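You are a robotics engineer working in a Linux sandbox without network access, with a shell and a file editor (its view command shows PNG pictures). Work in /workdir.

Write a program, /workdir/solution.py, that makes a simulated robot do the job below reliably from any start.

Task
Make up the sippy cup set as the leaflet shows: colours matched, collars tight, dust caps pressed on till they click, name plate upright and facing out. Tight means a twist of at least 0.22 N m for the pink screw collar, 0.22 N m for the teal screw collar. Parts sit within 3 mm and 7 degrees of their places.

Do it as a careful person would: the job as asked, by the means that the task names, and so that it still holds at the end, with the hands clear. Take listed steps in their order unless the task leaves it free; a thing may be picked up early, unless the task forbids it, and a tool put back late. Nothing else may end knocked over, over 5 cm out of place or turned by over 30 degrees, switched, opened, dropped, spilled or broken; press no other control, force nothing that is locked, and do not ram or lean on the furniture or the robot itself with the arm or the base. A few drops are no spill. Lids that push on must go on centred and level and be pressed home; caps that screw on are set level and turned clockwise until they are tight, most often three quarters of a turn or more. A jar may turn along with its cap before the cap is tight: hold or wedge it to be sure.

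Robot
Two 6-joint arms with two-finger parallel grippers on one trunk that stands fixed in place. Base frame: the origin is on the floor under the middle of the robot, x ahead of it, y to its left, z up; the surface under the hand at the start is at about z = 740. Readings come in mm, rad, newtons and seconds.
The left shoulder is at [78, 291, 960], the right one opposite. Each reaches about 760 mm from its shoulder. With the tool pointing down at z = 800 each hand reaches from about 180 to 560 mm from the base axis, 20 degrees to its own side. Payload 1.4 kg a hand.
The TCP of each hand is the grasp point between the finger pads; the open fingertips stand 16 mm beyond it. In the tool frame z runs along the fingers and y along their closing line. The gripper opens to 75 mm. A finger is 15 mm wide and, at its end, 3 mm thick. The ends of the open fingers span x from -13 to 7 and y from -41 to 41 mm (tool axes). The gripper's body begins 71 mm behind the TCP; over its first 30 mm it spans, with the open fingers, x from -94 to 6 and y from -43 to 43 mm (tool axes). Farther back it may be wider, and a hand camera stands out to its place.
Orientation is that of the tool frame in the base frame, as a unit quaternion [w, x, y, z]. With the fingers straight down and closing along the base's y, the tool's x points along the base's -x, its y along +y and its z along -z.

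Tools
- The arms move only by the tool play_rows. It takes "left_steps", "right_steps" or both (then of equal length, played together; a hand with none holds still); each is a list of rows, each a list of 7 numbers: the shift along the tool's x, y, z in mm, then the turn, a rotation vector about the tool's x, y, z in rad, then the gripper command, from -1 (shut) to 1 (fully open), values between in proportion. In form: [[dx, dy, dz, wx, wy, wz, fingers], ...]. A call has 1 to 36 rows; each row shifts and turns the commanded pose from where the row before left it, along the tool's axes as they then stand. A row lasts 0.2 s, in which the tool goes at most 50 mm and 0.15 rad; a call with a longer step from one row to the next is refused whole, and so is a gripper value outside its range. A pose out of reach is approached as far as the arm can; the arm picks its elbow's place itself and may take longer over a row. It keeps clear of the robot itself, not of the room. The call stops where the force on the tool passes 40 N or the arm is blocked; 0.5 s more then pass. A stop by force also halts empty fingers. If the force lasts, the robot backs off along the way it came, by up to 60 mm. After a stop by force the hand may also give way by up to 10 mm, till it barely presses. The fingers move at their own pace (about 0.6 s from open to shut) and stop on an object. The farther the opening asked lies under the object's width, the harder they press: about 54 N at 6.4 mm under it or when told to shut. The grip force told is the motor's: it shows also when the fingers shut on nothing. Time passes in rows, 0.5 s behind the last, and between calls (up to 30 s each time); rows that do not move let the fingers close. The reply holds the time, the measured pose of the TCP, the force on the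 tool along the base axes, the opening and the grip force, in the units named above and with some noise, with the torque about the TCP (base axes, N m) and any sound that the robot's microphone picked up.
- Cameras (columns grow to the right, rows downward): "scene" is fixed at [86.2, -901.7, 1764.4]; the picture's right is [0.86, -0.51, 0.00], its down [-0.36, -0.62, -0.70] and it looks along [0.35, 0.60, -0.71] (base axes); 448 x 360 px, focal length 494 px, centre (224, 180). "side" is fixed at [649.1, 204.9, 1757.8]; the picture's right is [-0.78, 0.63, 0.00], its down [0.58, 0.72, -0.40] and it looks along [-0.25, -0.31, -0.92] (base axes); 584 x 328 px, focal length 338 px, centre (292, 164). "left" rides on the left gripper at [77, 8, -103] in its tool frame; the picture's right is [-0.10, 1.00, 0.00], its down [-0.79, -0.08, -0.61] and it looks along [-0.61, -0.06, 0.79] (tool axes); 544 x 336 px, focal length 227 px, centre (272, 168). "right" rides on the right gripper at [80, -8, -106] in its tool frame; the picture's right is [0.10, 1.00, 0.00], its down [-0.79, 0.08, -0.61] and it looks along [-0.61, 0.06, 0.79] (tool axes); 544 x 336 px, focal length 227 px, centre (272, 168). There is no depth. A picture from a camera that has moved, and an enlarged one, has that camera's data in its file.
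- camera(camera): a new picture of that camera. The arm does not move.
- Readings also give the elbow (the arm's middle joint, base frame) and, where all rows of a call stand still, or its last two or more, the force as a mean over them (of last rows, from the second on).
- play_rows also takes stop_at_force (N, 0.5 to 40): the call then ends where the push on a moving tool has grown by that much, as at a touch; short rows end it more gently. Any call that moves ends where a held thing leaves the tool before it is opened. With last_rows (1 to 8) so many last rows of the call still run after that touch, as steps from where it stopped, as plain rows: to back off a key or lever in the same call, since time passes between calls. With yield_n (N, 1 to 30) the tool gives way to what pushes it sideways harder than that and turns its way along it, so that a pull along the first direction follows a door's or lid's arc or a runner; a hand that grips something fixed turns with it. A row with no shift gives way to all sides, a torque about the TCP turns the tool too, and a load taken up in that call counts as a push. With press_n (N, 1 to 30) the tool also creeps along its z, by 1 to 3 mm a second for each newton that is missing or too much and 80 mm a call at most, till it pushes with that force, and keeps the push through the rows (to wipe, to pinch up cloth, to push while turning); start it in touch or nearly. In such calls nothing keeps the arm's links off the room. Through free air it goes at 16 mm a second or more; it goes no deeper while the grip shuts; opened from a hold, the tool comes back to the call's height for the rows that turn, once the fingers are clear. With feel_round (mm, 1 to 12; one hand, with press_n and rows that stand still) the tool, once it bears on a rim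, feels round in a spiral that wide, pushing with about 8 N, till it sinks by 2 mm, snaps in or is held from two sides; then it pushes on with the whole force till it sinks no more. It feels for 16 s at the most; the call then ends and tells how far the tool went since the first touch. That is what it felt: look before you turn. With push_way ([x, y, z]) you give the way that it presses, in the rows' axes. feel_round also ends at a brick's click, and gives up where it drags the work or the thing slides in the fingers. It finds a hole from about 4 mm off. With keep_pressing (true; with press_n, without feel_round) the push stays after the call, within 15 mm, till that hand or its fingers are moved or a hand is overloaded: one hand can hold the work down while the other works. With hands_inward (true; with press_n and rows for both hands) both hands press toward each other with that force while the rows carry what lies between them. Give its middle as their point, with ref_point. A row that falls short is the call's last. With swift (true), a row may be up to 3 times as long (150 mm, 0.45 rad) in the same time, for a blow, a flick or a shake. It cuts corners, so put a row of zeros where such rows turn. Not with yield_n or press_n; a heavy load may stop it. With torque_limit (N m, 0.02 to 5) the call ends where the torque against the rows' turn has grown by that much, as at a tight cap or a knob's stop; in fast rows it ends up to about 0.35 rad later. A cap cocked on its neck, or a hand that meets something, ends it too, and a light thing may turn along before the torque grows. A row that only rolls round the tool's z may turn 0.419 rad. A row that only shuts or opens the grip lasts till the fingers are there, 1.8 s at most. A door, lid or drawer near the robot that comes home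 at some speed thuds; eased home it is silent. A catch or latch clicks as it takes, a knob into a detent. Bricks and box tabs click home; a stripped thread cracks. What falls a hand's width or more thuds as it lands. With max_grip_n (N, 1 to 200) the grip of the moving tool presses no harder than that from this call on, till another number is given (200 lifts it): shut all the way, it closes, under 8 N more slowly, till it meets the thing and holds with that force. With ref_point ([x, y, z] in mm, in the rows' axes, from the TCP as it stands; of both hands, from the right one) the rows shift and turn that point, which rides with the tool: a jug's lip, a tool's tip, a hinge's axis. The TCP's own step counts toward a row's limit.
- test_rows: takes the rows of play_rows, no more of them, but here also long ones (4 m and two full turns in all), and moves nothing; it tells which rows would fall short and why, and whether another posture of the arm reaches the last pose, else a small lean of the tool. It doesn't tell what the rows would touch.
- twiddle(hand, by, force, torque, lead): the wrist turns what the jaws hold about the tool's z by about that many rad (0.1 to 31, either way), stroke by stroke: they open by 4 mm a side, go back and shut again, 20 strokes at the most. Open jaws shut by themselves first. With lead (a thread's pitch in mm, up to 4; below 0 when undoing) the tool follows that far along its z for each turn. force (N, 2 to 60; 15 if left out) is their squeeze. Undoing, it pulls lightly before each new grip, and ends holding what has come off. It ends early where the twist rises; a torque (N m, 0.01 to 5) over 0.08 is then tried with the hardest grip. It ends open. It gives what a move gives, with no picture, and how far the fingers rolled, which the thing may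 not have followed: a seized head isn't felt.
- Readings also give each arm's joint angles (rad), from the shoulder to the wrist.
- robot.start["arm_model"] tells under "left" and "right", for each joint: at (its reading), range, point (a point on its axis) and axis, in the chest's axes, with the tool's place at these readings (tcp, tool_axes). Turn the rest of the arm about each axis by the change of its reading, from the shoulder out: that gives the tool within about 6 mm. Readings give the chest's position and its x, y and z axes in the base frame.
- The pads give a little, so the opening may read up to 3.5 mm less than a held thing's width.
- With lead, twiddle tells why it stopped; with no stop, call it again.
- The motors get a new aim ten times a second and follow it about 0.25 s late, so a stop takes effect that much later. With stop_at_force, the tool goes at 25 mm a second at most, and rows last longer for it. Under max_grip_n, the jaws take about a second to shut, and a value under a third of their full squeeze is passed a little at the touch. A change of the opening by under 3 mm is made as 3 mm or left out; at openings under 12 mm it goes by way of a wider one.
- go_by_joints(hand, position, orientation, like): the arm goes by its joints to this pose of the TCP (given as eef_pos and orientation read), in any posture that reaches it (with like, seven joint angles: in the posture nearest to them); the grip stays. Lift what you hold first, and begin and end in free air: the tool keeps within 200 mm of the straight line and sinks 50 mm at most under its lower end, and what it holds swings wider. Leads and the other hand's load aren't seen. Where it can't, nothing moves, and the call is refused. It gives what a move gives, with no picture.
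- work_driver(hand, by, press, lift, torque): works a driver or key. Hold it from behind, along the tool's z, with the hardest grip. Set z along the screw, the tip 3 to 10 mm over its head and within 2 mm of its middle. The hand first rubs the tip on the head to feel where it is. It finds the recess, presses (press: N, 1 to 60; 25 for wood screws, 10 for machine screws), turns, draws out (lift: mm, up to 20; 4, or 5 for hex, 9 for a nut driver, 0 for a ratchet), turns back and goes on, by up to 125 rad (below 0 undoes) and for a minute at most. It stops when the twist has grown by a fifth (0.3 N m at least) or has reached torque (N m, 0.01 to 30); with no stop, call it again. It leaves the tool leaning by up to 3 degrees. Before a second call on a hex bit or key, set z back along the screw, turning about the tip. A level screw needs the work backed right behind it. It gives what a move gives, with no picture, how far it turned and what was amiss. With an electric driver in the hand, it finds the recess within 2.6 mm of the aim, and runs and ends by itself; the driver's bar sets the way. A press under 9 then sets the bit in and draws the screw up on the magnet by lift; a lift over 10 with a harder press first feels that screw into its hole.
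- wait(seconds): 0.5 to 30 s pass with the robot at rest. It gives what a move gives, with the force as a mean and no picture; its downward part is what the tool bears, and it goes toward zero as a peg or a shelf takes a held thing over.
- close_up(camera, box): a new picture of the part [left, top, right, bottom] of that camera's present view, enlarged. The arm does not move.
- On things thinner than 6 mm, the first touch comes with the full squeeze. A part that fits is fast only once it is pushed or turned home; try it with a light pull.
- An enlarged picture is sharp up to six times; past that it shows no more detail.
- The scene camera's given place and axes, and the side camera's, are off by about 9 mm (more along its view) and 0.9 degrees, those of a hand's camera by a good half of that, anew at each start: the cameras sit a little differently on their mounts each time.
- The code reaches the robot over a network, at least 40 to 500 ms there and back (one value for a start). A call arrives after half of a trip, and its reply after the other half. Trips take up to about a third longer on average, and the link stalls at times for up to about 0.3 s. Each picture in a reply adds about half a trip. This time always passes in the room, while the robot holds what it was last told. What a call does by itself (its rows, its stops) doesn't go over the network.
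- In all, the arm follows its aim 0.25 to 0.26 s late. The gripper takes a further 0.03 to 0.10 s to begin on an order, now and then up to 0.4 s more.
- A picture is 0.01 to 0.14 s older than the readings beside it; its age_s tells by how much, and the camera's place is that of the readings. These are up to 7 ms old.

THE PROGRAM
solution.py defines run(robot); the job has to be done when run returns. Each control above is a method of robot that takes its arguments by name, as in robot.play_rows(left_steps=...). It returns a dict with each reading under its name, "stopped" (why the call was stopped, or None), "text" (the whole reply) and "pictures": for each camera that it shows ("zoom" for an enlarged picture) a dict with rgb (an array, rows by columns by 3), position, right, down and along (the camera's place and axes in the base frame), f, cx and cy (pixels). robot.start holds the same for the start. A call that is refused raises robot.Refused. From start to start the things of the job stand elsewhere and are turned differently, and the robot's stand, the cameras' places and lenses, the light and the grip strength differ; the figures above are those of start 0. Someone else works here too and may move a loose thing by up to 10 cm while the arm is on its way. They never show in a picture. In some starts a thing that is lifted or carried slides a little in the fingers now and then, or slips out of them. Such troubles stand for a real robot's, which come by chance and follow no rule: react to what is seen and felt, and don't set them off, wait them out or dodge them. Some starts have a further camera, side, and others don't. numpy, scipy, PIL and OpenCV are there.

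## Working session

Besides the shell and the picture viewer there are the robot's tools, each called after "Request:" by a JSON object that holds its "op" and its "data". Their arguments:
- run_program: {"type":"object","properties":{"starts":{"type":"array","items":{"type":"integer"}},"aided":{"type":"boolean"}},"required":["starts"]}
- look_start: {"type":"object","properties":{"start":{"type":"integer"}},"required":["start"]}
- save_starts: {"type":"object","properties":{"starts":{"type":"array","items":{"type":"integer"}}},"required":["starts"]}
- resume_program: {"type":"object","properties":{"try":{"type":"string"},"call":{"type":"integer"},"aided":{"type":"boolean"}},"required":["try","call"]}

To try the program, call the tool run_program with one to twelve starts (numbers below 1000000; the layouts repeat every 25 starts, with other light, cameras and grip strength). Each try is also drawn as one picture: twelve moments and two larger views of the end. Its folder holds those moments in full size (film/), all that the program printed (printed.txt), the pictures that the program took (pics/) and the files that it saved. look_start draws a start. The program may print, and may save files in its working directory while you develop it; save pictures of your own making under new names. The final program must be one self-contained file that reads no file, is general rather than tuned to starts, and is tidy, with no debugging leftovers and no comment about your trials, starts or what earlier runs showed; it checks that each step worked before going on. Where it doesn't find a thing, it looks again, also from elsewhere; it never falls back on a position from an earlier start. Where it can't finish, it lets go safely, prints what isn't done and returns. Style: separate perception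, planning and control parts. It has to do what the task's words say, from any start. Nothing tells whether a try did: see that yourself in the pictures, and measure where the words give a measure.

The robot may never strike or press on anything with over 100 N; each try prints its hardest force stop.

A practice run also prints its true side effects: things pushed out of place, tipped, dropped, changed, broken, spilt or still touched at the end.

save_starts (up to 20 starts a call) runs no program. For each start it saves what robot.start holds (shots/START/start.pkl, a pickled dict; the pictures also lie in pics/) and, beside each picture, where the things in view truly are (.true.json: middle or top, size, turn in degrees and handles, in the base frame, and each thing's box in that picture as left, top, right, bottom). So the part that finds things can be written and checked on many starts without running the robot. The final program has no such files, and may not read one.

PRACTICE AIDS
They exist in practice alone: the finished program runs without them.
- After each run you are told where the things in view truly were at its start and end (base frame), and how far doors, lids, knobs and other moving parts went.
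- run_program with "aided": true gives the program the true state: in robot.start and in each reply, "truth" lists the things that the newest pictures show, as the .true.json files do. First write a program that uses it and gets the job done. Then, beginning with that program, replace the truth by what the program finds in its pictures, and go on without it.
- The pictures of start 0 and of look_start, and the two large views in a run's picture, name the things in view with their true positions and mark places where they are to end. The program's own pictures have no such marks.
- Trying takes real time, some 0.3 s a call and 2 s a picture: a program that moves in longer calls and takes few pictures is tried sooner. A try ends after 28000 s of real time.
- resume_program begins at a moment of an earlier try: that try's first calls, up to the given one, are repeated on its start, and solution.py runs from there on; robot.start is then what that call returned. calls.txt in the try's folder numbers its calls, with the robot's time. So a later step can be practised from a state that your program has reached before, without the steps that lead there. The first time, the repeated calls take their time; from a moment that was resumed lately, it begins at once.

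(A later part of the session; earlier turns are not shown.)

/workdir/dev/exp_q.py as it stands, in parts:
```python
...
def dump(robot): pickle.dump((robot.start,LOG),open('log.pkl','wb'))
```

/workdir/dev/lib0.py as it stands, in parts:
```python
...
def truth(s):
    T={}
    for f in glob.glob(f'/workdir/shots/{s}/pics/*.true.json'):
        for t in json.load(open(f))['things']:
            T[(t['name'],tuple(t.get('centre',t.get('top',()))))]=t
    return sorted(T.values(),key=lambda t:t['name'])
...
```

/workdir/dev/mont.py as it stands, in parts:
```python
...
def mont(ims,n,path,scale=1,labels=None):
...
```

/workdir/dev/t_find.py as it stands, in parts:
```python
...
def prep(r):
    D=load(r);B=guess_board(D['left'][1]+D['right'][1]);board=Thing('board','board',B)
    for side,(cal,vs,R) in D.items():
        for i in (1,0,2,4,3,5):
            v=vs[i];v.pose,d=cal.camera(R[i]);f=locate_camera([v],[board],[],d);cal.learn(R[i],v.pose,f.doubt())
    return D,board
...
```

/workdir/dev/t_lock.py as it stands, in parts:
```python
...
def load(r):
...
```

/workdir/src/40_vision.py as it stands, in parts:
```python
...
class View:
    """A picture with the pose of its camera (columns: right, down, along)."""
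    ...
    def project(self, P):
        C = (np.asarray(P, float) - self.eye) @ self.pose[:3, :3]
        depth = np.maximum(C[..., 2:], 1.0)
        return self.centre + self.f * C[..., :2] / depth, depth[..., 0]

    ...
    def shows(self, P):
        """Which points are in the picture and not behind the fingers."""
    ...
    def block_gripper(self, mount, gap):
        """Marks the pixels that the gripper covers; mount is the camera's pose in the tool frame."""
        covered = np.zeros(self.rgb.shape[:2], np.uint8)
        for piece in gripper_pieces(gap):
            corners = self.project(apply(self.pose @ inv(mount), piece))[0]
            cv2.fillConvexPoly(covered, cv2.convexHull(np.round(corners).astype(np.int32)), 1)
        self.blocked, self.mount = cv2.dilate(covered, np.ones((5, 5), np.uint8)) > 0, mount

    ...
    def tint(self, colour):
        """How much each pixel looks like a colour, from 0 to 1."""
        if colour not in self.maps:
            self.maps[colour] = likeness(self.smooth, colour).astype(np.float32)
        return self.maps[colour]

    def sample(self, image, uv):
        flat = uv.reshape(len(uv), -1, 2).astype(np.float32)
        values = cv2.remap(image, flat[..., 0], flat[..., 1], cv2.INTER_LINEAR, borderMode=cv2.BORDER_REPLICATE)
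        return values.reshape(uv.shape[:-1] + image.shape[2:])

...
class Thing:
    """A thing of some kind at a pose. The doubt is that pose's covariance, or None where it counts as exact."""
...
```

```bash
cd /workdir && cat src/44_calibration.py src/46_finding.py src/70_arm.py
```

```text
# ======================================================================
# Perception: where a hand truly is, given what its motors read.
# ======================================================================

class Calibration:
    """Learns the gap between an arm's readings and the truth from located pictures.

    The gap is a sum of geometric faults (joint offsets, link lengths, the seats of the arm and of
    the camera) and of a rest that is alike only in like postures.
    """

    MEMORY = 70
    REST = spread(1.3, 0.25)
    NOISE = spread(0.3, 0.07)

    def __init__(self, linkage, told_mount):
        self.linkage, self.told_mount, self.mount = linkage, told_mount, told_mount
        self.sights, self.solver = [], None

    def faults(self, reading):
        """The posture, the camera as read, and the camera's step for one standard deviation of each fault."""
        q = self.linkage.inverse(reading[None])
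        camera = reading @ self.told_mount
        links = [T[0] for T in self.linkage.links(q)]

        def shift(way, size):
            return np.r_[way, 0, 0, 0] * size

        def turn(axis, point, degrees):
            return np.r_[np.cross(axis, camera[:3, 3] - point), axis] * degrees * DEG

        faults = [shift(way, size) for way, size in zip(np.eye(3), (15, 15, 4))]
        faults += [turn(way, self.linkage.base, 1.5) for way in np.eye(3)]
        faults += [f for way in camera[:3, :3].T for f in (shift(way, 6), turn(way, camera[:3, 3], 0.7))]
        for T, axis, point, angle in zip(links, self.linkage.axes, self.linkage.points, q[0] - self.linkage.rest):
            hinge = turn(T[:3, :3] @ axis, apply(T, point), 1)
            faults += [2 * hinge, 0.8 * angle * hinge]
            faults += [f for way in T[:3, :3].T for f in (shift(way, 1.5), turn(way, apply(T, point), 0.3))]
        return q[0], camera, np.array(faults).T

    def kinship(self, q, faults, other_q, other_faults):
        apart = np.sum((q - other_q) ** 2)
        return faults @ other_faults.T + self.REST * (0.7 * np.exp(-apart / 0.3) + 0.3 * np.exp(-apart / 0.02))

    def learn(self, reading, camera, doubt):
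        q, told, faults = self.faults(reading)
        self.sights.append((q, faults, difference(camera, told), 4 * doubt + self.NOISE))
        if len(self.sights) > self.MEMORY:
            del self.sights[self.MEMORY // 4]
        K = np.block([[self.kinship(*a[:2], *b[:2]) + a[3] * (a is b) for b in self.sights] for a in self.sights])
        self.solver = linalg.cho_factor(K)
        self.weights = linalg.cho_solve(self.solver, np.concatenate([s[2] for s in self.sights]))

    def camera(self, reading):
        """The camera's true pose at a reading, and its doubt."""
        q, told, faults = self.faults(reading)
        doubt = self.kinship(q, faults, q, faults) + self.NOISE
        if not self.sights:
            return told, doubt
        kin = np.hstack([self.kinship(q, faults, *s[:2]) for s in self.sights])
        return nudged(told, kin @ self.weights), doubt - kin @ linalg.cho_solve(self.solver, kin.T)

    def tool(self, reading):
        return self.camera(reading)[0] @ inv(self.mount)

    def reading(self, tool):
        """What the motors read when the tool is truly at this pose."""
        reading = tool
        for _ in range(4):
            reading = tool @ inv(self.tool(reading)) @ reading
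        return reading

    def fit_mount(self, views):
        """Finds the camera's true seat on the hand from the open fingers in its pictures."""
        views = [copy.copy(v) for v in views]
        fingers = Thing("fingers", "fingers", np.eye(4))
        for view in views:
            view.pose, view.mount, view.blocked = self.told_mount, None, np.zeros_like(view.blocked)
        P, T = fingers.outline(views[0])
        shifts = np.array(list(itertools.product(np.arange(-18, 19, 1.5), repeat=3)))
        uv = views[0].project(P - shifts[:, None])[0]
        light = cv2.GaussianBlur(np.percentile([np.log(v.rgb.mean(-1) + 15) for v in views], 75, axis=0), (0, 0), 1.2)
        slope = views[0].sample(np.dstack([cv2.Sobel(light, -1, 1, 0), cv2.Sobel(light, -1, 0, 1)]) / 8, uv)
        normal = views[0].across(P, T)[1]
        scores = np.sum(np.abs(np.sum(slope * normal, -1)) / (np.linalg.norm(slope, axis=-1) + 0.08), axis=1)
        for view in views:
            view.pose = shifted(self.told_mount, shifts[np.argmax(scores - np.sum(shifts ** 2, 1) / 100)])
        Fit(views, [fingers], (), spread(6, 0.5) / len(views), self.told_mount).run(2.5)
        self.mount = views[0].pose


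def locate_camera(views, anchors, others, doubt):
    """Fits the camera of these views to the anchors, starting from several guesses if it is in much doubt."""
    view, prior = views[0], views[0].pose
    near = view.on_level(view.centre * [1, 0.5], BOARD_Z)
    blur = np.sqrt(np.trace((lever(near - view.eye) @ doubt @ lever(near - view.eye).T)[:3, :3]))
    guesses = [prior]
    if blur > 5:
        P, T = joined([a.outline(view, others, 12) for a in anchors])
        steps = draws(doubt, 2500)
        if len(P):
            scores = edge_scores(view, P, T, stepped(P, -steps, view.eye), 3.0)
            guesses += [nudged(prior, steps[i]) for i in np.argsort(-scores)[:8]]
    best = None
    for guess in guesses:
        view.pose = guess
        trial = [a.at(a.pose, a.doubt) for a in anchors]
        fit = Fit([view], trial, others, doubt, prior).run(np.clip(1.5 * blur, 4, 14))
        merit = fit.support - fit.strain
        if best is None or merit > best[0]:
            best = merit, view.pose, fit
    for view in views:
        view.pose = best[1]
    return best[2]


def guess_board(views):
    """The board's rough pose: where the table looks black from most views."""
    xs, ys = np.arange(150, 760, 5.0), np.arange(-800, 800, 5.0)
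    P = np.stack(np.meshgrid(xs, ys, [BOARD_Z], indexing="ij"), -1)[:, :, 0]
    black, seen = np.zeros(P.shape[:2]), np.full(P.shape[:2], 0.5)
    for view in views:
        uv, shown = view.project(P)[0], view.shows(P)
        coloured = sum(view.tint(c) for c in ("wood", "pink", "teal", "pale pink", "pale teal"))
        black += shown * view.sample(2 * view.tint("black") - 1 + np.minimum(coloured, 1), uv)
        seen += shown
    best = None
    for yaw in np.radians(np.arange(-135, -44, 1.5)):
        outline = np.zeros((161, 161), np.float32)
        corners = np.array([(-1, -1, 0), (1, -1, 0), (1, 1, 0), (-1, 1, 0)]) * BOARD_SIZE / 2 @ rot(UP * yaw).T
        cv2.fillConvexPoly(outline, np.round((corners[:, 1::-1] / 5 + 80) * 16).astype(np.int32), 1, shift=4)
        votes = cv2.filter2D((black / seen).astype(np.float32), -1, outline, borderType=cv2.BORDER_CONSTANT)
        if best is None or votes.max() > best[0]:
            best = votes.max(), P[np.unravel_index(votes.argmax(), votes.shape)], yaw
    return level_frame(*best[1], best[2])
# ======================================================================
# Perception: finding a thing in located pictures, however it lies.
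# ======================================================================

# How each kind can come to rest: its tilt about its own x in degrees, and how many headings to try.
RESTS = {
    "stand": [(0, 72)],
    "block": [(0, 1)],
    "cup": [(0, 1), (70, 16), (90, 16), (180, 1)],
    "ring": [(0, 24), (35, 18), (62, 24), (180, 24)],
    "spout": [(0, 1), (22, 6), (50, 8), (120, 12)],
    "collar": [(0, 1), (18, 6), (90, 8), (162, 6), (180, 1)],
    "cap": [(0, 1), (20, 6), (90, 8), (160, 6), (180, 1)],
    "plate": [(0, 24), (90, 24), (-90, 24)],
}
ROUND = ("block", "cup", "spout", "collar", "cap")


def clearance(P, things):
    """How far each point is from the table and these things."""
    gaps = P[..., 2] - TABLE_Z
    for thing in things:
        near = np.linalg.norm(P - thing.middle, axis=-1) < thing.shape.radius + 40
        if near.any():
            gaps[near] = np.minimum(gaps[near], thing.distance(P[near]))
    return gaps


def hunches(views, colour, others, most=5):
    """Places where this colour shows from most sides, the likeliest first."""
    P = np.stack(np.meshgrid(np.arange(190, 760, 6.0), np.arange(-680, 680, 6.0), [755, 772, 795], indexing="ij"), -1)
    P = P.reshape(len(P), -1, 3)
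    votes, seen = np.zeros(P.shape[:2]), np.full(P.shape[:2], 0.6)
    for view in views:
        uv, depth = view.project(P)
        weight = view.shows(P) * (depth < 520)
        votes += weight * view.sample(view.tint(colour), uv)
        seen += weight
    share = (votes / seen * (clearance(P, others) > 2)).reshape(len(P), -1, 3).max(-1) ** 2
    share, P = cv2.GaussianBlur(share, (0, 0), 2.2), P[:, 1::3]
    peaks = (share == ndimage.maximum_filter(share, 7)) & (share > max(0.01, 0.06 * share.max()))
    return P[peaks][np.argsort(-share[peaks])[:most]]


def best_views(views, place, others, most=4):
    """The views that show most of the room about a place, and from near."""
    P = place + np.array(list(itertools.product((-20, 0, 20), (-20, 0, 20), (-8, 12))))
    worth = np.array([v.sees(P, others).mean() ** 2 * v.f ** 0.5 / length(v.eye - place) for v in views])
    return [views[i] for i in np.argsort(-worth)[:most] if worth[i] > 0.15 * worth.max()]


def paint(thing, view):
    """Sample points of a thing, and the colour that they should have in this view."""
    P = apply(thing.pose, thing.shape.sparse)
    from_behind = thing.kind == "plate" and apply(inv(thing.pose), view.eye)[1] > 0
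    return P, "wood" if from_behind else thing.colour


def colour_share(thing, views, others):
    right, seen = 0.0, 10.0
    for view in views:
        P, colour = paint(thing, view)
        P = P[view.sees(P, [other for other in others if other.name != thing.name])]
        if len(P):
            right, seen = right + view.sample(view.tint(colour), view.project(P)[0]).sum(), seen + len(P)
    return right / seen


def rough_poses(thing, place, views, others):
    """For each way that the thing can rest, its best pose near a place and a score."""
    steps = np.arange(-24, 25, 4.0) * (3.5 if thing.kind == "stand" else 1)
    shifts = np.array(list(itertools.product(steps, steps, (0.0, 9.0))))
    if thing.kind == "stand":
        shifts = shifts[shifts[:, 2] > 0]
    for tilt, count in RESTS[thing.kind]:
        for yaw in np.arange(count if thing.kind != "ring" or tilt % 180 else count // 2) * 2 * np.pi / count:
            R = rot(UP * yaw) @ rot([tilt * DEG, 0, 0])
            foot = np.r_[(place - R @ thing.shape.middle)[:2], TABLE_Z - (thing.shape.skin @ R[2]).min()]
            trial = thing.at(frame(foot, R))
            edges, colours, edge_count, colour_count = 0.0, 0.0, 10, 10
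            for view in views:
                P, T = trial.outline(view, (), 7 + thing.shape.radius / 12)
                if len(P):
                    edges += edge_scores(view, P, T, P + shifts[:, None], 2.0)
                    edge_count += len(P)
                P, colour = paint(trial, view)
                P = P[:40][view.shows(P[:40])]
                if len(P):
                    colours += view.sample(view.tint(colour), view.project(P + shifts[:, None])[0]).sum(1)
                    colour_count += len(P)
            scores = np.zeros(len(shifts)) + edges / edge_count + 0.5 * colours / colour_count
            yield scores.max(), shifted(trial.pose, shifts[scores.argmax()])


def stood(thing, others):
    """The thing with its doubt, and set exactly level where it plainly stands on a level."""
    if lean(thing.pose) < 7 * DEG and thing.kind != "ring":
        for level in (TABLE_Z, BOARD_Z):
            pose = turned(thing.pose, rotvec(rot_between(thing.pose[:3, 2], UP)), thing.middle)
            if abs(pose[2, 3] - level) < 3:
                pose[2, 3] = level
                if abs(clearance(thing.at(pose).skin, [o for o in others if o.kind == "board"]).min()) < 0.5:
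                    return thing.at(pose, spread((2, 2, 0.3), (0.3, 0.3, 3)))
    return thing.at(thing.pose, spread(2, 3))


def judge(thing, views, others, reach):
    """Fits a thing from a rough pose. Gives it back with how believable the result is."""
    others = [other for other in others if other.name != thing.name]
    thing = thing.at(thing.pose, spread(6, 3 if thing.kind in ("stand", "block") else 12))
    Fit(views, [thing], others).run(reach)
    thing = stood(thing, others)
    quality = Fit(views, [thing], others).run(2).quality(thing)
    hover = abs(clearance(thing.skin, others).min())
    plain = 0.3 if thing.kind == "spout" else 0.6
    return quality * min(1, colour_share(thing, views, others) / plain) * ramp(hover, 14, 3), thing


def candidates(thing, views, others, places=None):
    """Believable poses of a thing, with their scores, the best first."""
    others = [other for other in others if other.name != thing.name]
    found = []
    for place in hunches(views, thing.colour, others, 8 if thing.kind == "spout" else 4) if places is None else places:
        near = best_views(views, place, others)
        if near:
            rough = sorted(rough_poses(thing, place, near, others), key=lambda r: -r[0])
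            found += [(score, pose, near) for score, pose in rough[:3]]
    found = sorted(found, key=lambda r: -r[0])[:8]
    return sorted((judge(thing.at(pose), near, others, 12 if thing.kind == "stand" else 6) for _, pose, near in found),
                  key=lambda r: -r[0])
# ======================================================================
# Control: one arm, moved by what its motors read.
# ======================================================================

class Arm:
    """Plays rows and keeps track of the pose that the arm was last told to take."""

    MOST_ROWS = 36

    def __init__(self, robot, side):
        self.robot, self.side = robot, side
        chest = frame(robot.start["chest position"], np.transpose(robot.start["chest axes"]))
        self.linkage = Linkage(robot.start["arm_model"][side], chest)
        self.note(robot.start)
        self.aim, self.jaws = self.reading, 1.0

    def note(self, reply):
        self.reply = reply
        w, x, y, z = reply[self.side + "_orientation"]
        self.reading = frame(reply[self.side + "_eef_pos"], Rotation.from_quat([x, y, z, w]).as_matrix())
        self.gap = reply[self.side + "_finger_gap"]
        self.force = np.array(reply[self.side + "_contact_force"])

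    @property
    def joints(self):
        return self.linkage.inverse(self.reading[None])[0]

    def rows_through(self, poses, pace):
        rows, at = [], self.aim
        for pose in poses:
            step = difference(pose, at)
            n = int(np.ceil(max(length(step[:3]) / pace, length(step[3:]) / 0.13, 1e-6)))
            for i in range(n):
                axes = between(at, pose, i / n)[:3, :3]
                rows.append([*(step[:3] @ axes / n), *(step[3:] @ axes / n)])
            at = pose
        return rows

    def play(self, poses=(), pace=35.0, rest=1, **options):
        """Goes through poses at pace mm a row, then stands for some rows. Tells why it stopped, if it did."""
        rows = self.rows_through(poses, pace) + [[0.0] * 6] * rest
        rows = [[float(v) for v in (*row, self.jaws)] for row in rows]
        for first in range(0, len(rows), self.MOST_ROWS):
            self.note(self.robot.play_rows(**{self.side + "_steps": rows[first:first + self.MOST_ROWS]}, **options))
            if self.reply["stopped"]:
                self.aim = self.reading
                return self.reply["stopped"]
        self.aim = poses[-1] if len(poses) else self.aim
        return None

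    def swing(self, postures, **options):
        """Goes through postures along straight lines in joint space."""
        poses, at = [], self.joints
        for q in postures:
            ends = self.linkage.forward(np.array([at, q]))
            n = int(max(np.abs(q - at).max() / 0.11, length(difference(*ends)[:3]) / 30)) + 1
            poses += list(self.linkage.forward(at + (q - at) * np.linspace(0, 1, n + 1)[1:, None]))
            at = q
        return self.play(poses, pace=45.0, **options)
```

```bash
cd /workdir && cat dev/util.py dev/t_lock.py dev/t_find.py dev/x_survey.py dev/build.py dev/plot.py
```

```text
exec(open('/workdir/dev/S.py').read())
from mont import mont
from lib0 import start,truth
def draw(view,P,col=(255,0,0),scale=1,im=None,r=10):
    if im is None: im=cv2.resize(np.clip(view.rgb,0,255).astype('u1'),None,fx=scale,fy=scale,interpolation=cv2.INTER_CUBIC)
    for u in (view.project(P)[0]+.5)*scale-.5:
        if abs(u).max()<5000: cv2.circle(im,(int(u[0]*16),int(u[1]*16)),r,col,-1,cv2.LINE_AA,4)
    return im
def overlay(view,things,others=(),scale=1,px=5):
    im=draw(view,np.zeros((0,3)),scale=scale)
    for t in things:
        draw(view,t.outline(view,others,px)[0],(255,255,0),scale,im)
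        if t.shape.lines is not None: draw(view,t.outline(view,others,lines=True)[0],(0,255,0),scale,im)
    return im
def quat(q): return Rotation.from_quat([q[1],q[2],q[3],q[0]]).as_matrix()
from util import *
import glob
def load(r):
    st,L=pickle.load(open(r+'/log.pkl','rb'));L=[l for l in L if l['tag']=='s'];chest=frame(st['chest position'],np.array(st['chest axes']).T);out={}
    for side in('left','right'):
        Ls=[l for l in L if l['side']==side];b=np.median([white_balance(k['pic']['rgb']) for k in Ls],0)
        vs=[View(l['pic'],None,b) for l in Ls];R=[frame(l['state'][side+'_eef_pos'],quat(l['state'][side+'_orientation'])) for l in Ls]
        cal=Calibration(Linkage(st['arm_model'][side],chest),inv(R[0])@vs[0].pose);cal.fit_mount(vs)
        for v in vs: v.block_gripper(cal.mount,75)
        out[side]=(cal,vs,R)
    return out
def tr(r):
    T=truth(int(r.split('start')[1])%25);return T
if __name__=='__main__':
  ims=[];res={}
  for r in sorted(glob.glob('/workdir/runs/01[12]*')):
    t0=time.time();D=load(r);t1=time.time()
    B=guess_board(D['left'][1]+D['right'][1]);board=Thing('board',SHAPES['board'],B)
    print(r[-8:],B[:3,3],heading(B)/DEG,[t['centre'] for t in tr(r) if 'board' in t['name']],'t',t1-t0,time.time()-t1)
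    for side,(cal,vs,R) in D.items():
        o=''
        for i in (1,0,2,4,3,5):
            v=vs[i];v.pose,d=cal.camera(R[i]);p=v.pose;f=locate_camera([v],[board],[],d);cal.learn(R[i],v.pose,f.doubt())
            o+=' | %.2f %3d %4.1f %4.1f'%(f.quality(f.things[0]),f.points[f.things[0]],f.strain,length(v.eye-p[:3,3]))
        print('  ',side[0],difference(cal.mount,cal.told_mount)*[1,1,1,57,57,57],o)
        v=vs[len(ims)%6];im=overlay(v,[board]);im[v.blocked,2]=140;T=v.pose@inv(cal.mount);draw(v,apply(T,Fingers().edges(0,4)[0]),(255,0,0),1,im);ims.append(im)
    print('   t',time.time()-t0);res[r]=(D,board)
  mont(ims[:12],3,'/workdir/tmp/a.png')
from t_lock import *
import os
def prep(r):
    D=load(r);B=guess_board(D['left'][1]+D['right'][1]);board=Thing('board','board',B)
    for side,(cal,vs,R) in D.items():
        for i in (1,0,2,4,3,5):
            v=vs[i];v.pose,d=cal.camera(R[i]);f=locate_camera([v],[board],[],d);cal.learn(R[i],v.pose,f.doubt())
    return D,board
NM={'stand':'stand','block':'block','cup':'sippy cup','ring':'ring','spout':'spout','collar':'collar','cap':'dust cap','plate':'plate'}
ORDER=[('stand','wood'),('block','wood'),('block','wood'),('cup','pale pink'),('cup','pale teal'),('ring','pink'),('ring','teal'),('collar','pink'),('collar','teal'),('cap','pale pink'),('cap','pale teal'),('plate','purple'),('spout','white'),('spout','white')]
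if __name__=='__main__':
 ims=[]
 for r in sorted(glob.glob('/workdir/runs/01[12]*'))[int(sys.argv[1]):int(sys.argv[2])]:
    D,board=prep(r);views=D['left'][1]+D['right'][1];T=tr(r);b=[t['centre'] for t in T if 'board' in t['name']] or [[493,-125]]
    W=level_frame(*b[0][:2],749,-90*DEG)@inv(board.pose);world=[board];o=r[-8:];t0=time.time()
    for n,(k,c) in enumerate(ORDER):
        C=candidates(Thing(k+str(n),k,colour=c),views,world)
        if not C: o+=f' | {k} NONE';continue
        s,t=C[0];world.append(t);m=apply(W,apply(t.pose,[0,0,27]) if k=='ring' else t.middle)
        e=min(((length(m-x['centre']),x.get('tilt',0)) for x in T if NM[k] in x['name'] and 'leaf' not in x['name'] and (c[-4:] not in('pink','teal') or c[-4:] in x['name'])),default=(-1,0))
        s2=max([x for x,u in C if length(u.middle-t.middle)>15 or angle_between(u.pose[:3,2],t.pose[:3,2])>.4],default=0)
        o+=f' | {k} {s:.2f}/{s2:.2f} e{e[0]:.0f}'+(f' t{lean(t.pose)/DEG:.0f}/{e[1]}' if abs(lean(t.pose)/DEG-e[1])>3 else '')
    print(o,'T%.0f'%(time.time()-t0),flush=True);ims+=[overlay(views[i],world[1:],world) for i in (2,4,10)]
 mont(ims,3,'/workdir/tmp/a%s.png'%sys.argv[1])
import pickle
def run(robot):
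    arms={s:Arm(robot,s) for s in ('left','right')};LOG=[]
    def go(a,T): 
        q=a.linkage.inverse(T[None]); r=a.swing(q)
        if r or a.linkage.room(q)[0]<0: print(a.side,T[:3,3],r,a.linkage.room(q))
    park={s:pointing((230,k*430,1000),k*0.5,0) for s,k in (('left',1),('right',-1))}
    for s,a in arms.items(): go(a,park[s])
    for s,k in (('left',1),('right',-1)):
        a=arms[s]
        for x,y,z,yaw,tilt in ((305,430,980,10,0),(305,250,980,0,0),(305,70,970,-10,3),(430,70,955,-10,25),(440,250,955,0,25),(440,420,955,5,25)):
            go(a,pointing((x,k*y,z),k*yaw*DEG,tilt*DEG))
            LOG.append(dict(tag='s',side=s,pic=robot.camera(camera=s)['pictures'][s],state={k:v for k,v in a.reply.items() if k not in('text','pictures')}))
        if s=='right' and robot.start['right_eef_pos'][1]<-400:
            base=pointing((480,-300,930),0,25*DEG);go(a,base);F={}
            rec=lambda k:F.setdefault(k,[]).append((a.aim,a.reading,a.reply['clock'],a.force))
            for i in range(8): a.note(robot.wait(seconds=0.5));rec('wait')
            for ax in range(3):
                for sg in [1]*10+[-1]*14:
                    a.play([shifted(a.aim,np.eye(3)[ax]*0.5*sg)]);rec('ramp%d'%ax)
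            for i in range(6): a.play([],rest=2);rec('zero')
            for i in range(14): a.play([shifted(a.aim,[0,0,-2])]);rec('down')
            pickle.dump(F,open('fine.pkl','wb'))
        go(a,park[s])
    pickle.dump((robot.start,LOG),open('log.pkl','wb'))
import glob,sys
def source(upto=99,extra=()):
    fs=[f for f in sorted(glob.glob('/workdir/src/*.py')) if int(f.split('/')[-1][:2])<=upto]
    return '\n\n\n'.join(open(f).read().strip('\n') for f in fs+list(extra))+'\n'
if __name__=='__main__':
    upto=int(sys.argv[1]) if len(sys.argv)>1 else 99
    s=source(upto,sys.argv[2:]); compile(s,'solution.py','exec'); open('/workdir/solution.py','w').write(s); print(len(s.split('\n')),'lines')
import numpy as np,cv2
def plot(series,title='',w=520,h=260,x=None):
    im=np.full((h,w,3),255,'u1');S=[np.asarray(s,float) for s in series];lo=min(s.min() for s in S);hi=max(s.max() for s in S)+1e-9
    for v in np.linspace(lo,hi,5):
        y=int(h-15-(v-lo)/(hi-lo)*(h-40));cv2.line(im,(40,y),(w,y),(220,220,220));cv2.putText(im,'%.2f'%v,(0,y+4),0,.4,(0,0,0))
    for s,c in zip(S,[(255,0,0),(0,160,0),(0,0,255),(200,120,0),(160,0,160),(0,0,0),(0,170,170)]):
        X=np.linspace(45,w-5,len(s));p=np.c_[X,h-15-(s-lo)/(hi-lo)*(h-40)].astype(np.int32);cv2.polylines(im,[p],False,c,1,cv2.LINE_AA)
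        for q in p: cv2.circle(im,tuple(int(v) for v in q),2,c,-1)
    cv2.putText(im,title,(60,14),0,.5,(0,0,0));return im
```

View /workdir/start0/pics/000_scene.png

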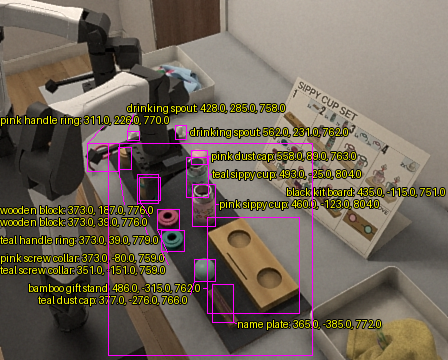

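View /workdir/start0/pics/000_right.png

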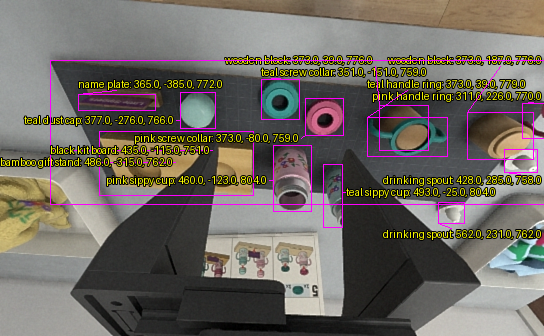

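```bash
cd /workdir && cat dev/S.py dev/lib0.py dev/mont.py; ls runs runs/008_start0 | head -60; python3 - <<'E'
import json
T=json.load(open('/workdir/shots/0/pics/000_scene.true.json')) if False else None
import glob
f=glob.glob('/workdir/shots/0/**/*.true.json',recursive=True);print(f)
for t in json.load(open(f[0])) if isinstance(json.load(open(f[0])),list) else json.load(open(f[0]))['things']: print(t)
E
```

```text
# loads all src modules into this namespace (for offline work)
import glob as _g
for _f in sorted(_g.glob('/workdir/src/*.py')): exec(compile(open(_f).read(),_f,'exec'))
import pickle,time,sys,json,os
np.set_printoptions(precision=2,suppress=True,linewidth=200)
import json,pickle,glob,numpy as np,cv2
def truth(s):
    T={}
    for f in glob.glob(f'/workdir/shots/{s}/pics/*.true.json'):
        for t in json.load(open(f))['things']:
            T[(t['name'],tuple(t.get('centre',t.get('top',()))))]=t
    return sorted(T.values(),key=lambda t:t['name'])
def start(s): return pickle.load(open(f'/workdir/shots/{s}/start.pkl','rb'))
import cv2,numpy as np,pickle,sys
def mont(ims,n,path,scale=1,labels=None):
    ims=[np.ascontiguousarray(i) for i in ims]
    h=max(i.shape[0] for i in ims);w=max(i.shape[1] for i in ims)
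    out=[]
    for k,i in enumerate(ims):
        c=np.zeros((h,w,3),np.uint8);c[:i.shape[0],:i.shape[1]]=i[:,:,::-1]
        if scale!=1:c=cv2.resize(c,None,fx=scale,fy=scale,interpolation=cv2.INTER_AREA if scale<1 else cv2.INTER_CUBIC)
        cv2.putText(c,str(labels[k] if labels else k),(4,16),0,0.5,(0,255,255),1);out.append(c)
    while len(out)%n: out.append(np.zeros_like(out[0]))
    cv2.imwrite(path,np.vstack([np.hstack(out[i:i+n]) for i in range(0,len(out),n)]))
if __name__=='__main__':
    st,L=pickle.load(open(sys.argv[1]+'/log.pkl','rb'))
    idx=eval(sys.argv[2]) if len(sys.argv)>2 else range(len(L))
    mont([L[i]['pic']['rgb'] for i in idx],int(sys.argv[3]) if len(sys.argv)>3 else 3,'/workdir/tmp/a.png',float(sys.argv[4]) if len(sys.argv)>4 else 1,[f"{i} {L[i]['tag']}" for i in idx])
runs:
003_start1
004_start23
005_start23
006_start0
007_start0
008_start0
009_start0
009_start10
009_start13
009_start7
010_start20
011_start1
011_start15
011_start8
011_start9
012_start103
012_start104
012_start105
012_start107
012_start114
012_start118
012_start122

runs/008_start0:
calls.txt
film
film.png
log.pkl
pics
printed.txt
solution.py
['/workdir/shots/0/pics/000_side.true.json', '/workdir/shots/0/pics/000_scene.true.json', '/workdir/shots/0/pics/000_right.true.json', '/workdir/shots/0/pics/000_left.true.json']
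{'name': 'bamboo gift stand', 'centre': [486.0, -315.0, 762.0], 'size': [250.0, 105.0, 26.0], 'yaw': -90.0, 'tilt': 0, 'foot_top_z': [749.0, 775.0], 'box': [195, 108, 266, 182]}
{'name': 'pink sippy cup', 'centre': [460.0, -123.0, 804.0], 'size': [58.0, 58.0, 110.0], 'yaw': -122.0, 'tilt': 0, 'foot_top_z': [749.0, 859.0], 'box': [260, 163, 281, 192]}
{'name': 'pink handle ring', 'centre': [311.0, 226.0, 770.0], 'size': [114.0, 58.0, 54.0], 'yaw': 11.0, 'tilt': 6, 'foot_top_z': [738.0, 803.0], 'box': [373, 225, 398, 255]}
{'name': 'drinking spout', 'centre': [428.0, 285.0, 758.0], 'size': [44.0, 44.0, 36.0], 'yaw': 126.0, 'tilt': 0, 'foot_top_z': [740.0, 776.0], 'box': [360, 276, 376, 292]}
{'name': 'teal sippy cup', 'centre': [493.0, -25.0, 804.0], 'size': [58.0, 58.0, 110.0], 'yaw': -90.0, 'tilt': 0, 'foot_top_z': [749.0, 859.0], 'box': [271, 195, 292, 223]}
{'name': 'teal handle ring', 'centre': [373.0, 39.0, 779.0], 'size': [114.0, 58.0, 54.0], 'yaw': -90.0, 'tilt': 0, 'foot_top_z': [752.0, 806.0], 'box': [314, 188, 340, 218]}
{'name': 'drinking spout', 'centre': [562.0, 231.0, 762.0], 'size': [44.0, 44.0, 36.0], 'yaw': -21.0, 'tilt': 18, 'foot_top_z': [736.0, 788.0], 'box': [312, 290, 328, 307]}
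{'name': 'name plate', 'centre': [365.0, -385.0, 772.0], 'size': [90.0, 3.0, 46.0], 'yaw': -90.0, 'tilt': 0, 'foot_top_z': [749.0, 795.0], 'box': [238, 96, 255, 119]}
{'name': 'pink screw collar', 'centre': [373.0, -80.0, 759.0], 'size': [56.0, 56.0, 21.0], 'yaw': 90.0, 'tilt': 0, 'foot_top_z': [749.0, 770.0], 'box': [293, 168, 311, 186]}
{'name': 'pink dust cap', 'centre': [558.0, 89.0, 763.0], 'size': [48.0, 48.0, 34.0], 'yaw': 143.0, 'tilt': 16, 'foot_top_z': [737.0, 789.0], 'box': [280, 248, 298, 265]}
{'name': 'teal screw collar', 'centre': [351.0, -151.0, 759.0], 'size': [56.0, 56.0, 21.0], 'yaw': 4.0, 'tilt': 0, 'foot_top_z': [749.0, 770.0], 'box': [284, 148, 302, 166]}
{'name': 'teal dust cap', 'centre': [377.0, -276.0, 766.0], 'size': [48.0, 48.0, 34.0], 'yaw': 78.0, 'tilt': 0, 'foot_top_z': [749.0, 783.0], 'box': [256, 126, 271, 142]}
{'name': 'wooden block', 'centre': [373.0, 187.0, 776.0], 'size': [54.0, 54.0, 54.0], 'yaw': -90.0, 'tilt': 0, 'foot_top_z': [749.0, 803.0], 'box': [349, 231, 371, 253]}
{'name': 'wooden block', 'centre': [373.0, 39.0, 776.0], 'size': [54.0, 54.0, 54.0], 'yaw': -90.0, 'tilt': 0, 'foot_top_z': [749.0, 803.0], 'box': [317, 194, 335, 215]}
{'name': 'black kit board', 'centre': [435.0, -115.0, 751.0], 'size': [740.0, 220.0, 23.0], 'yaw': -90.0, 'tilt': 0, 'foot_top_z': [740.0, 763.0], 'box': [189, 88, 386, 302]}
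```

```bash
cd /workdir/dev && python3 - <<'E'
from util import *
for s in range(25):
    T=truth(s)
    o='%2d'%s
    for t in sorted(T,key=lambda t:t['name']):
        n=t['name']
        if any(k in n for k in('spout','pink handle','dust','sippy cup','collar')) and 'leaf' not in n:
            nm=n.replace('drinking ','').replace('handle ','').replace('screw ','').replace('sippy ','').replace('dust ','').replace('pink ','p').replace('teal ','t')
            o+=' %s(%d,%d%s)'%(nm[:4],t['centre'][0],t['centre'][1],(' t%d'%t['tilt']) if t.get('tilt',0)>4 else '')
    print(o)
E
```

```text
 0 spou(428,285) spou(562,231 t18) pcap(558,89 t16) prin(311,226 t6) pcol(373,-80) pcup(460,-123) tcap(377,-276) tcol(351,-151) tcup(493,-25)
 1 spou(606,311 t24) spou(637,176) pcap(543,110) prin(408,269 t54) pcol(445,-40) pcup(543,-65) tcap(350,-303 t11) tcol(389,-139) tcup(543,25)
 2 spou(640,331) spou(548,321) pcap(559,158) prin(373,370) pcol(467,19) pcup(543,-15) tcap(395,-193) tcol(407,-97) tcup(543,75)
 3 spou(608,262 t22) spou(508,336) pcap(501,211) prin(569,439) pcol(448,68) pcup(589,43) tcap(389,-117) tcol(423,-20) tcup(543,125)
 4 spou(405,292) spou(594,286) pcap(505,64) prin(589,188 t6) pcol(411,-98) pcup(551,-125) tcap(349,-413) tcol(395,-199) tcup(551,-35)
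 5 spou(636,287) spou(552,277) pcap(543,210) prin(472,458 t59) pcol(387,70) pcup(560,19) tcap(387,-129) tcol(406,-40) tcup(513,92)
 6 spou(535,241) spou(643,332) pcap(604,166 t19) prin(362,336) pcol(423,20) pcup(569,-13) tcap(354,-295 t12) tcol(423,-70) tcup(543,75)
 7 spou(565,206 t5) spou(569,270) pcap(451,87) prin(405,290) pcol(373,-80) pcup(464,-109) tcap(303,-352 t12) tcol(373,-170) tcup(493,-25)
 8 spou(417,155) spou(484,241) pcap(421,15) prin(277,231 t6) pcol(499,-178 t18) pcup(404,-154) tcap(328,-334) tcol(323,-220) tcup(443,-75)
 9 spou(346,218) spou(577,192) pcap(515,109) prin(479,339 t6) pcol(423,-30) pcup(594,-64) tcap(356,-326 t13) tcol(423,-120) tcup(676,33 t90)
10 spou(575,103) spou(561,281) pcap(493,60) prin(384,293) pcol(369,-105) pcup(459,-105) tcap(304,-346 t12) tcol(352,-190) tcup(493,-25)
11 spou(636,92) spou(414,217 t23) pcap(583,12) prin(532,219) pcol(387,-128) pcup(584,-175) tcap(349,-351) tcol(391,-214) tcup(486,-117)
12 spou(529,225 t16) spou(641,127) pcap(566,14) prin(376,193 t6) pcol(447,-143) pcup(543,-165) tcap(364,-523 t14) tcol(395,-247) tcup(543,-75)
13 spou(591,213) spou(502,265 t31) pcap(471,85) prin(358,252 t6) pcol(373,-80) pcup(476,-116) tcap(385,-278) tcol(383,-175) tcup(466,-24)
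14 spou(623,293) spou(350,200) pcap(587,112) prin(494,308 t6) pcol(423,-30) pcup(520,-67) tcap(391,-251) tcol(423,-120) tcup(661,21 t69)
15 spou(529,47) spou(419,151) pcap(404,15) prin(270,151 t64) pcol(383,-162) pcup(490,-173) tcap(265,-476 t19) tcol(301,-223) tcup(443,-75)
16 spou(588,190) spou(570,96) pcap(592,17) prin(419,231 t6) pcol(423,-130) pcup(543,-165) tcap(349,-470) tcol(402,-207) tcup(561,-75)
17 spou(643,140) spou(526,151) pcap(499,10) prin(414,214) pcol(386,-116) pcup(543,-165) tcap(350,-367 t11) tcol(391,-219) tcup(569,-76)
18 spou(440,168 t22) spou(562,160 t18) pcap(487,-22) prin(325,159) pcol(373,-180) pcup(493,-215) tcap(333,-373) tcol(373,-270) tcup(493,-125)
19 spou(642,301) spou(493,396) pcap(609,135 t15) prin(351,345 t6) pcol(423,20) pcup(543,-15) tcap(357,-152 t14) tcol(422,-55) tcup(529,74)
20 spou(571,279) spou(587,193) pcap(510,125) prin(409,331 t6) pcol(452,-40) pcup(559,-95) tcap(357,-414 t13) tcol(423,-120) tcup(571,20)
21 spou(530,307) spou(608,292 t22) pcap(503,235) prin(384,400) pcol(423,70) pcup(510,37) tcap(368,-131 t22) tcol(423,-20) tcup(585,126)
22 spou(585,67) spou(493,89) pcap(490,26) prin(488,197 t6) pcol(369,-140) pcup(470,-171) tcap(373,-305) tcol(373,-220) tcup(532,-82)
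23 spou(481,133) spou(556,192) pcap(493,-40) prin(338,175 t6) pcol(357,-193) pcup(450,-207) tcap(300,-384 t11) tcol(359,-284) tcup(493,-125)
24 spou(531,336) spou(628,292) pcap(543,160) prin(422,361 t6) pcol(420,30) pcup(517,-27) tcap(390,-184) tcol(416,-62) tcup(509,73)
```

```bash
cd /workdir && ls tmp runs/003_start1/pics runs/004_start23/pics runs/005_start23/pics | head -80; python3 - <<'E'
import pickle
for r in ('011_start1','008_start0'):
    st,L=pickle.load(open(f'/workdir/runs/{r}/log.pkl','rb'));print(r,[(i,l['tag'],l['side'][0]) for i,l in enumerate(L)])
E
```

```text
runs/003_start1/pics:
000_left.json
000_left.png
000_right.json
000_right.png
000_scene.json
000_scene.png
000_side.json
000_side.png

runs/004_start23/pics:
000_left.json
000_left.png
000_right.json
000_right.png
000_scene.json
000_scene.png
000_side.json
000_side.png
001_zoom.json
001_zoom.png

runs/005_start23/pics:
000_left.json
000_left.png
000_right.json
000_right.png
000_scene.json
000_scene.png
000_side.json
000_side.png
001_zoom.json
001_zoom.png
002_zoom.json
002_zoom.png
003_zoom.json
003_zoom.png
004_zoom.json
004_zoom.png
005_zoom.json
005_zoom.png
006_zoom.json
006_zoom.png
008_left.json
008_left.png

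tmp:
a.png
a0.png
a5.png
b.png
cal.pkl
m_scene0.png
m_scene1.png
m_side0.png
m_side1.png
meas0.pkl
011_start1 [(0, 's', 'l'), (1, 's', 'l'), (2, 's', 'l'), (3, 's', 'l'), (4, 's', 'l'), (5, 's', 'l'), (6, 's', 'r'), (7, 's', 'r'), (8, 's', 'r'), (9, 's', 'r'), (10, 's', 'r'), (11, 's', 'r'), (12, 'leaf', 'r')]
008_start0 [(0, 'full', 'r'), (1, 'pink sippy cup', 'r'), (2, 'teal sippy cup', 'r'), (3, 'teal handle ring', 'r'), (4, 'pink screw collar', 'r'), (5, 'teal screw collar', 'r'), (6, 'full', 'r'), (7, 'pink sippy cup', 'r'), (8, 'teal sippy cup', 'r'), (9, 'teal handle ring', 'r'), (10, 'pink screw collar', 'r'), (11, 'teal screw collar', 'r'), (12, 'full', 'r'), (13, 'bamboo gift stand', 'r'), (14, 'name plate', 'r'), (15, 'teal dust cap', 'r'), (16, 'full', 'r'), (17, 'name plate', 'r'), (18, 'teal dust cap', 'r'), (19, 'full', 'r'), (20, 'name plate', 'r'), (21, 'full', 'l'), (22, 'pink handle ring', 'l'), (23, 'drinking spout', 'l'), (24, 'drinking spout', 'l'), (25, 'wooden block', 'l'), (26, 'wooden block', 'l'), (27, 'full', 'l'), (28, 'pink handle ring', 'l'), (29, 'drinking spout', 'l'), (30, 'drinking spout', 'l'), (31, 'wooden block', 'l'), (32, 'wooden block', 'l'), (33, 'full', 'l'), (34, 'drinking spout', 'l'), (35, 'pink dust cap', 'l'), (36, 'full', 'l'), (37, 'pink dust cap', 'l')]
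```

```bash
cd /workdir && python3 dev/mont.py runs/012_start105 "range(12)" 3 0.9
```

```text
(no output)
```

View /workdir/tmp/a.png

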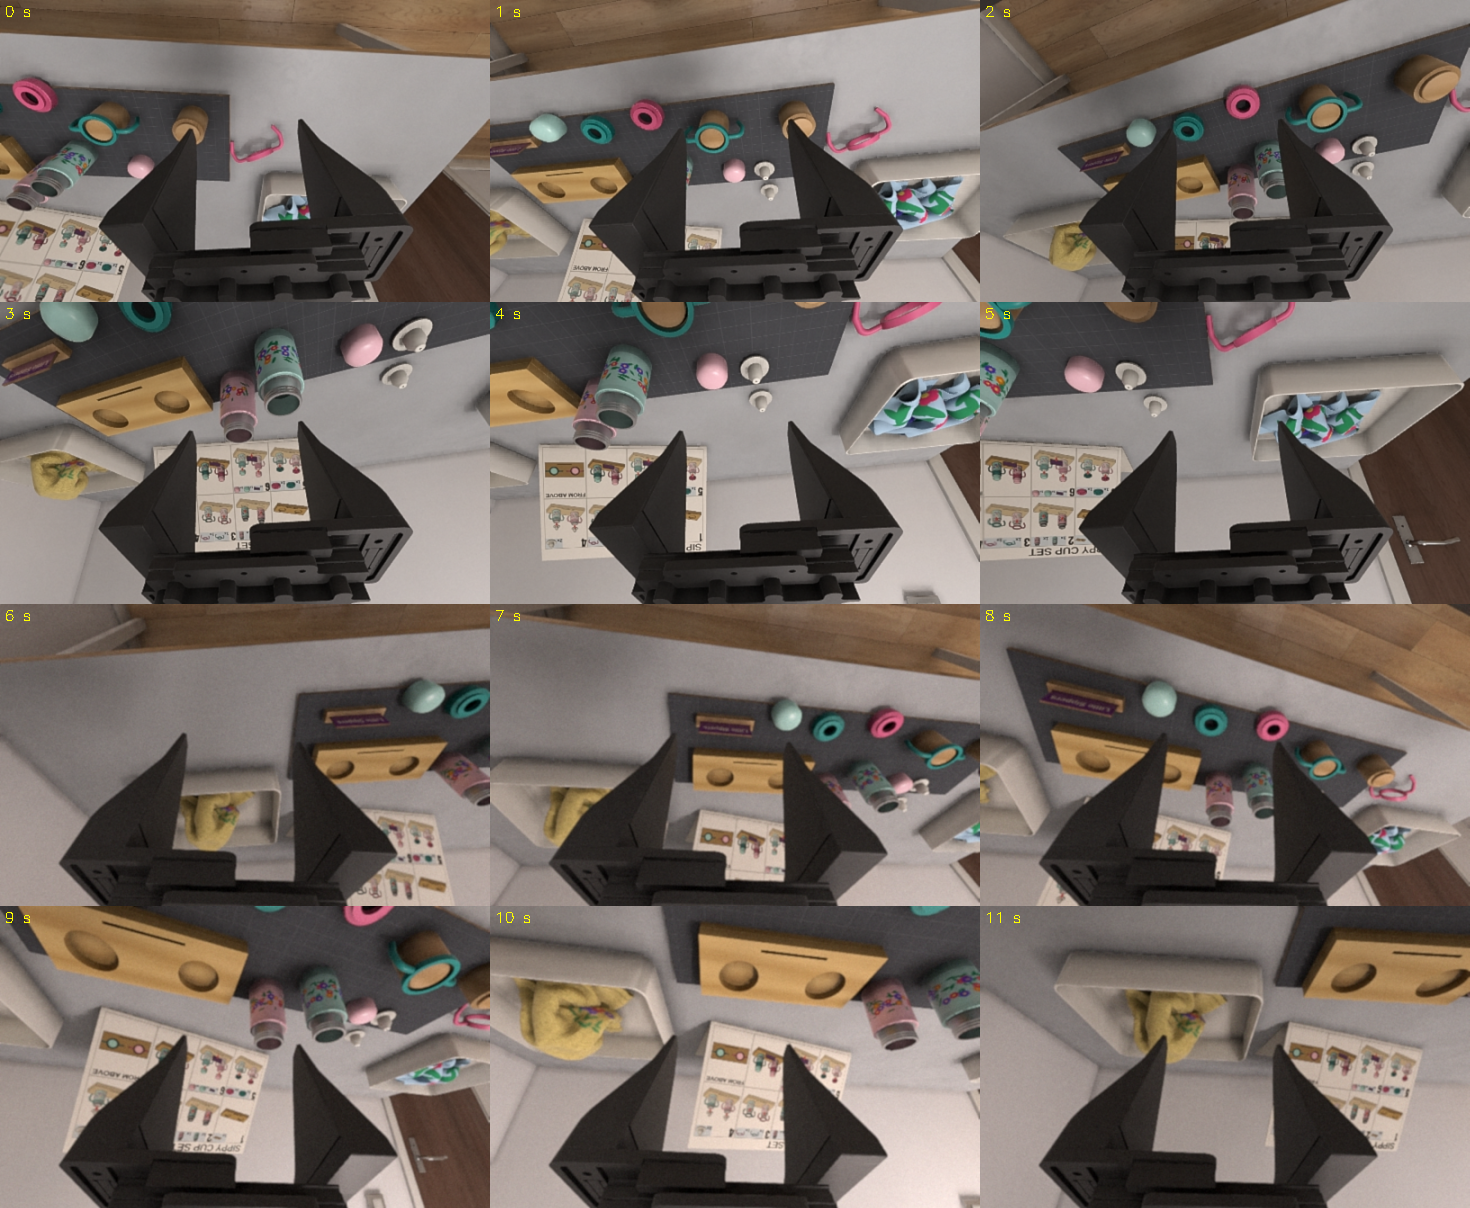

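```bash
cd /workdir/dev && export OMP_NUM_THREADS=1 OPENBLAS_NUM_THREADS=1 && cat > t_prep.py <<'E'
from t_find import *
for r in sorted(glob.glob('/workdir/runs/01[12]*'))[int(sys.argv[1])::2]:
    D,board=prep(r)
    pickle.dump(([(v.rgb.astype('f2'),v.f,v.centre,v.pose,v.mount) for v in D['left'][1]+D['right'][1]],board.pose),open('/workdir/tmp/prep_%s.pkl'%r.split('start')[1],'wb'))
E
(python3 t_prep.py 0 & python3 t_prep.py 1; wait); ls ../tmp; python3 - <<'E'
from util import *
for s in range(25):
    print(s,[(t['name'][:14],[int(v) for v in t['centre']],[int(v) for v in t['size']],t.get('yaw'),t.get('tilt')) for t in truth(s) if not any(k in t['name'] for k in('spout','ring','dust','sippy cup','collar','block','board','plate','stand')) or 'leaf' in t['name']])
E
```

```text
a.png
a0.png
a5.png
b.png
cal.pkl
m_scene0.png
m_scene1.png
m_side0.png
m_side1.png
meas0.pkl
prep_1.pkl
prep_103.pkl
prep_104.pkl
prep_105.pkl
prep_107.pkl
prep_114.pkl
prep_118.pkl
prep_122.pkl
prep_15.pkl
prep_8.pkl
prep_9.pkl
0 []
1 []
2 []Traceback (most recent call last):
  File "<stdin>", line 3, in <module>
KeyError: 'size'
```

```bash
cd /workdir/dev && python3 - <<'E'
from util import *
for s in range(25):
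    X=[t for t in truth(s) if not any(k in t['name'] for k in('spout','ring','dust','sippy cup','collar','block','board','plate','stand')) or 'leaf' in t['name']]
    if X: print(s,X)
E
cat > t_h.py <<'E'
from util import *
def cached(n):
    V,B=pickle.load(open('/workdir/tmp/prep_%s.pkl'%n,'rb'));views=[]
    for rgb,f,c,pose,mount in V:
        v=View(dict(rgb=rgb.astype('f4'),f=f,cx=c[0]+.5,cy=c[1]+.5),pose);v.block_gripper(mount,75);views.append(v)
    return views,Thing('board','board',B)
NS=[1,8,9,15,103,104,105,107,114,118,122]
if __name__=='__main__':
    ims=[]
    for n in (1,9,114,107):
        views,board=cached(n)
        P=np.stack(np.meshgrid(np.arange(150,800,3.0),np.arange(-700,700,3.0),[745.],indexing='ij'),-1)[:,:,0]
        S=[]
        for v in views:
            uv,d=v.project(P);c=v.sample(v.rgb,uv);c[~(v.shows(P)&(d<600))]=np.nan;S.append(c)
        ims.append(np.nan_to_num(np.nanmedian(S,0)).clip(0,255).astype('u1')[::-1,::-1])
        votes=sum(v.shows(P)*(v.project(P)[1]<520)*v.sample(v.tint('white'),v.project(P+[0,0,7])[0]) for v in views)/(.6+sum(v.shows(P)*(v.project(P)[1]<520) for v in views))
        ims.append(np.dstack([votes*255]*3).astype('u1')[::-1,::-1])
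    mont(ims,2,'/workdir/tmp/a.png',1.5)
E
python3 t_h.py 2>/dev/null
```

```text
3 [{'name': 'yellow t-shirt', 'centre': [671.0, -531.0, 778.0], 'corners': [[586.0, -595.0, 753.0], [733.0, -613.0, 758.0], [767.0, -485.0, 747.0], [636.0, -417.0, 752.0]], 'top_z': 860.0, 'own_corners': [[575.0, -563.0, 747.0], [667.0, -566.0, 745.0], [740.0, -603.0, 748.0], [637.0, -436.0, 745.0]], 'lies_open': 0.23, 'neck': [766.0, -491.0, 755.0], 'box': [0, 229, 76, 293]}]
7 [{'name': 'sippy cup leaflet', 'centre': [721.0, -82.0, 873.0], 'size': [420.0, 193.0, 265.0], 'yaw': -84.0, 'tilt': 0, 'foot_top_z': [740.0, 1005.0], 'box': [82, 221, 286, 336]}]
10 [{'name': 'sippy cup leaflet', 'centre': [738.0, -195.0, 873.0], 'size': [420.0, 193.0, 265.0], 'yaw': -108.0, 'tilt': 0, 'foot_top_z': [740.0, 1005.0], 'box': [0, 210, 243, 336]}]
15 [{'name': 'sippy cup leaflet', 'centre': [719.0, -222.0, 873.0], 'size': [420.0, 193.0, 265.0], 'yaw': -94.0, 'tilt': 0, 'foot_top_z': [740.0, 1005.0], 'box': [79, 226, 279, 336]}]
16 [{'name': 'sippy cup leaflet', 'centre': [772.0, -192.0, 873.0], 'size': [420.0, 193.0, 265.0], 'yaw': -101.0, 'tilt': 0, 'foot_top_z': [740.0, 1005.0], 'box': [46, 246, 263, 336]}]
18 [{'name': 'sippy cup leaflet', 'centre': [731.0, -306.0, 873.0], 'size': [420.0, 193.0, 265.0], 'yaw': -100.0, 'tilt': 0, 'foot_top_z': [740.0, 1005.0], 'box': [15, 227, 237, 336]}]
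22 [{'name': 'towel basket', 'centre': [635.0, 440.0, 775.0], 'size': [310.0, 250.0, 70.0], 'yaw': -90.0, 'tilt': 0, 'foot_top_z': [740.0, 810.0], 'box': [217, 177, 389, 284]}]
```

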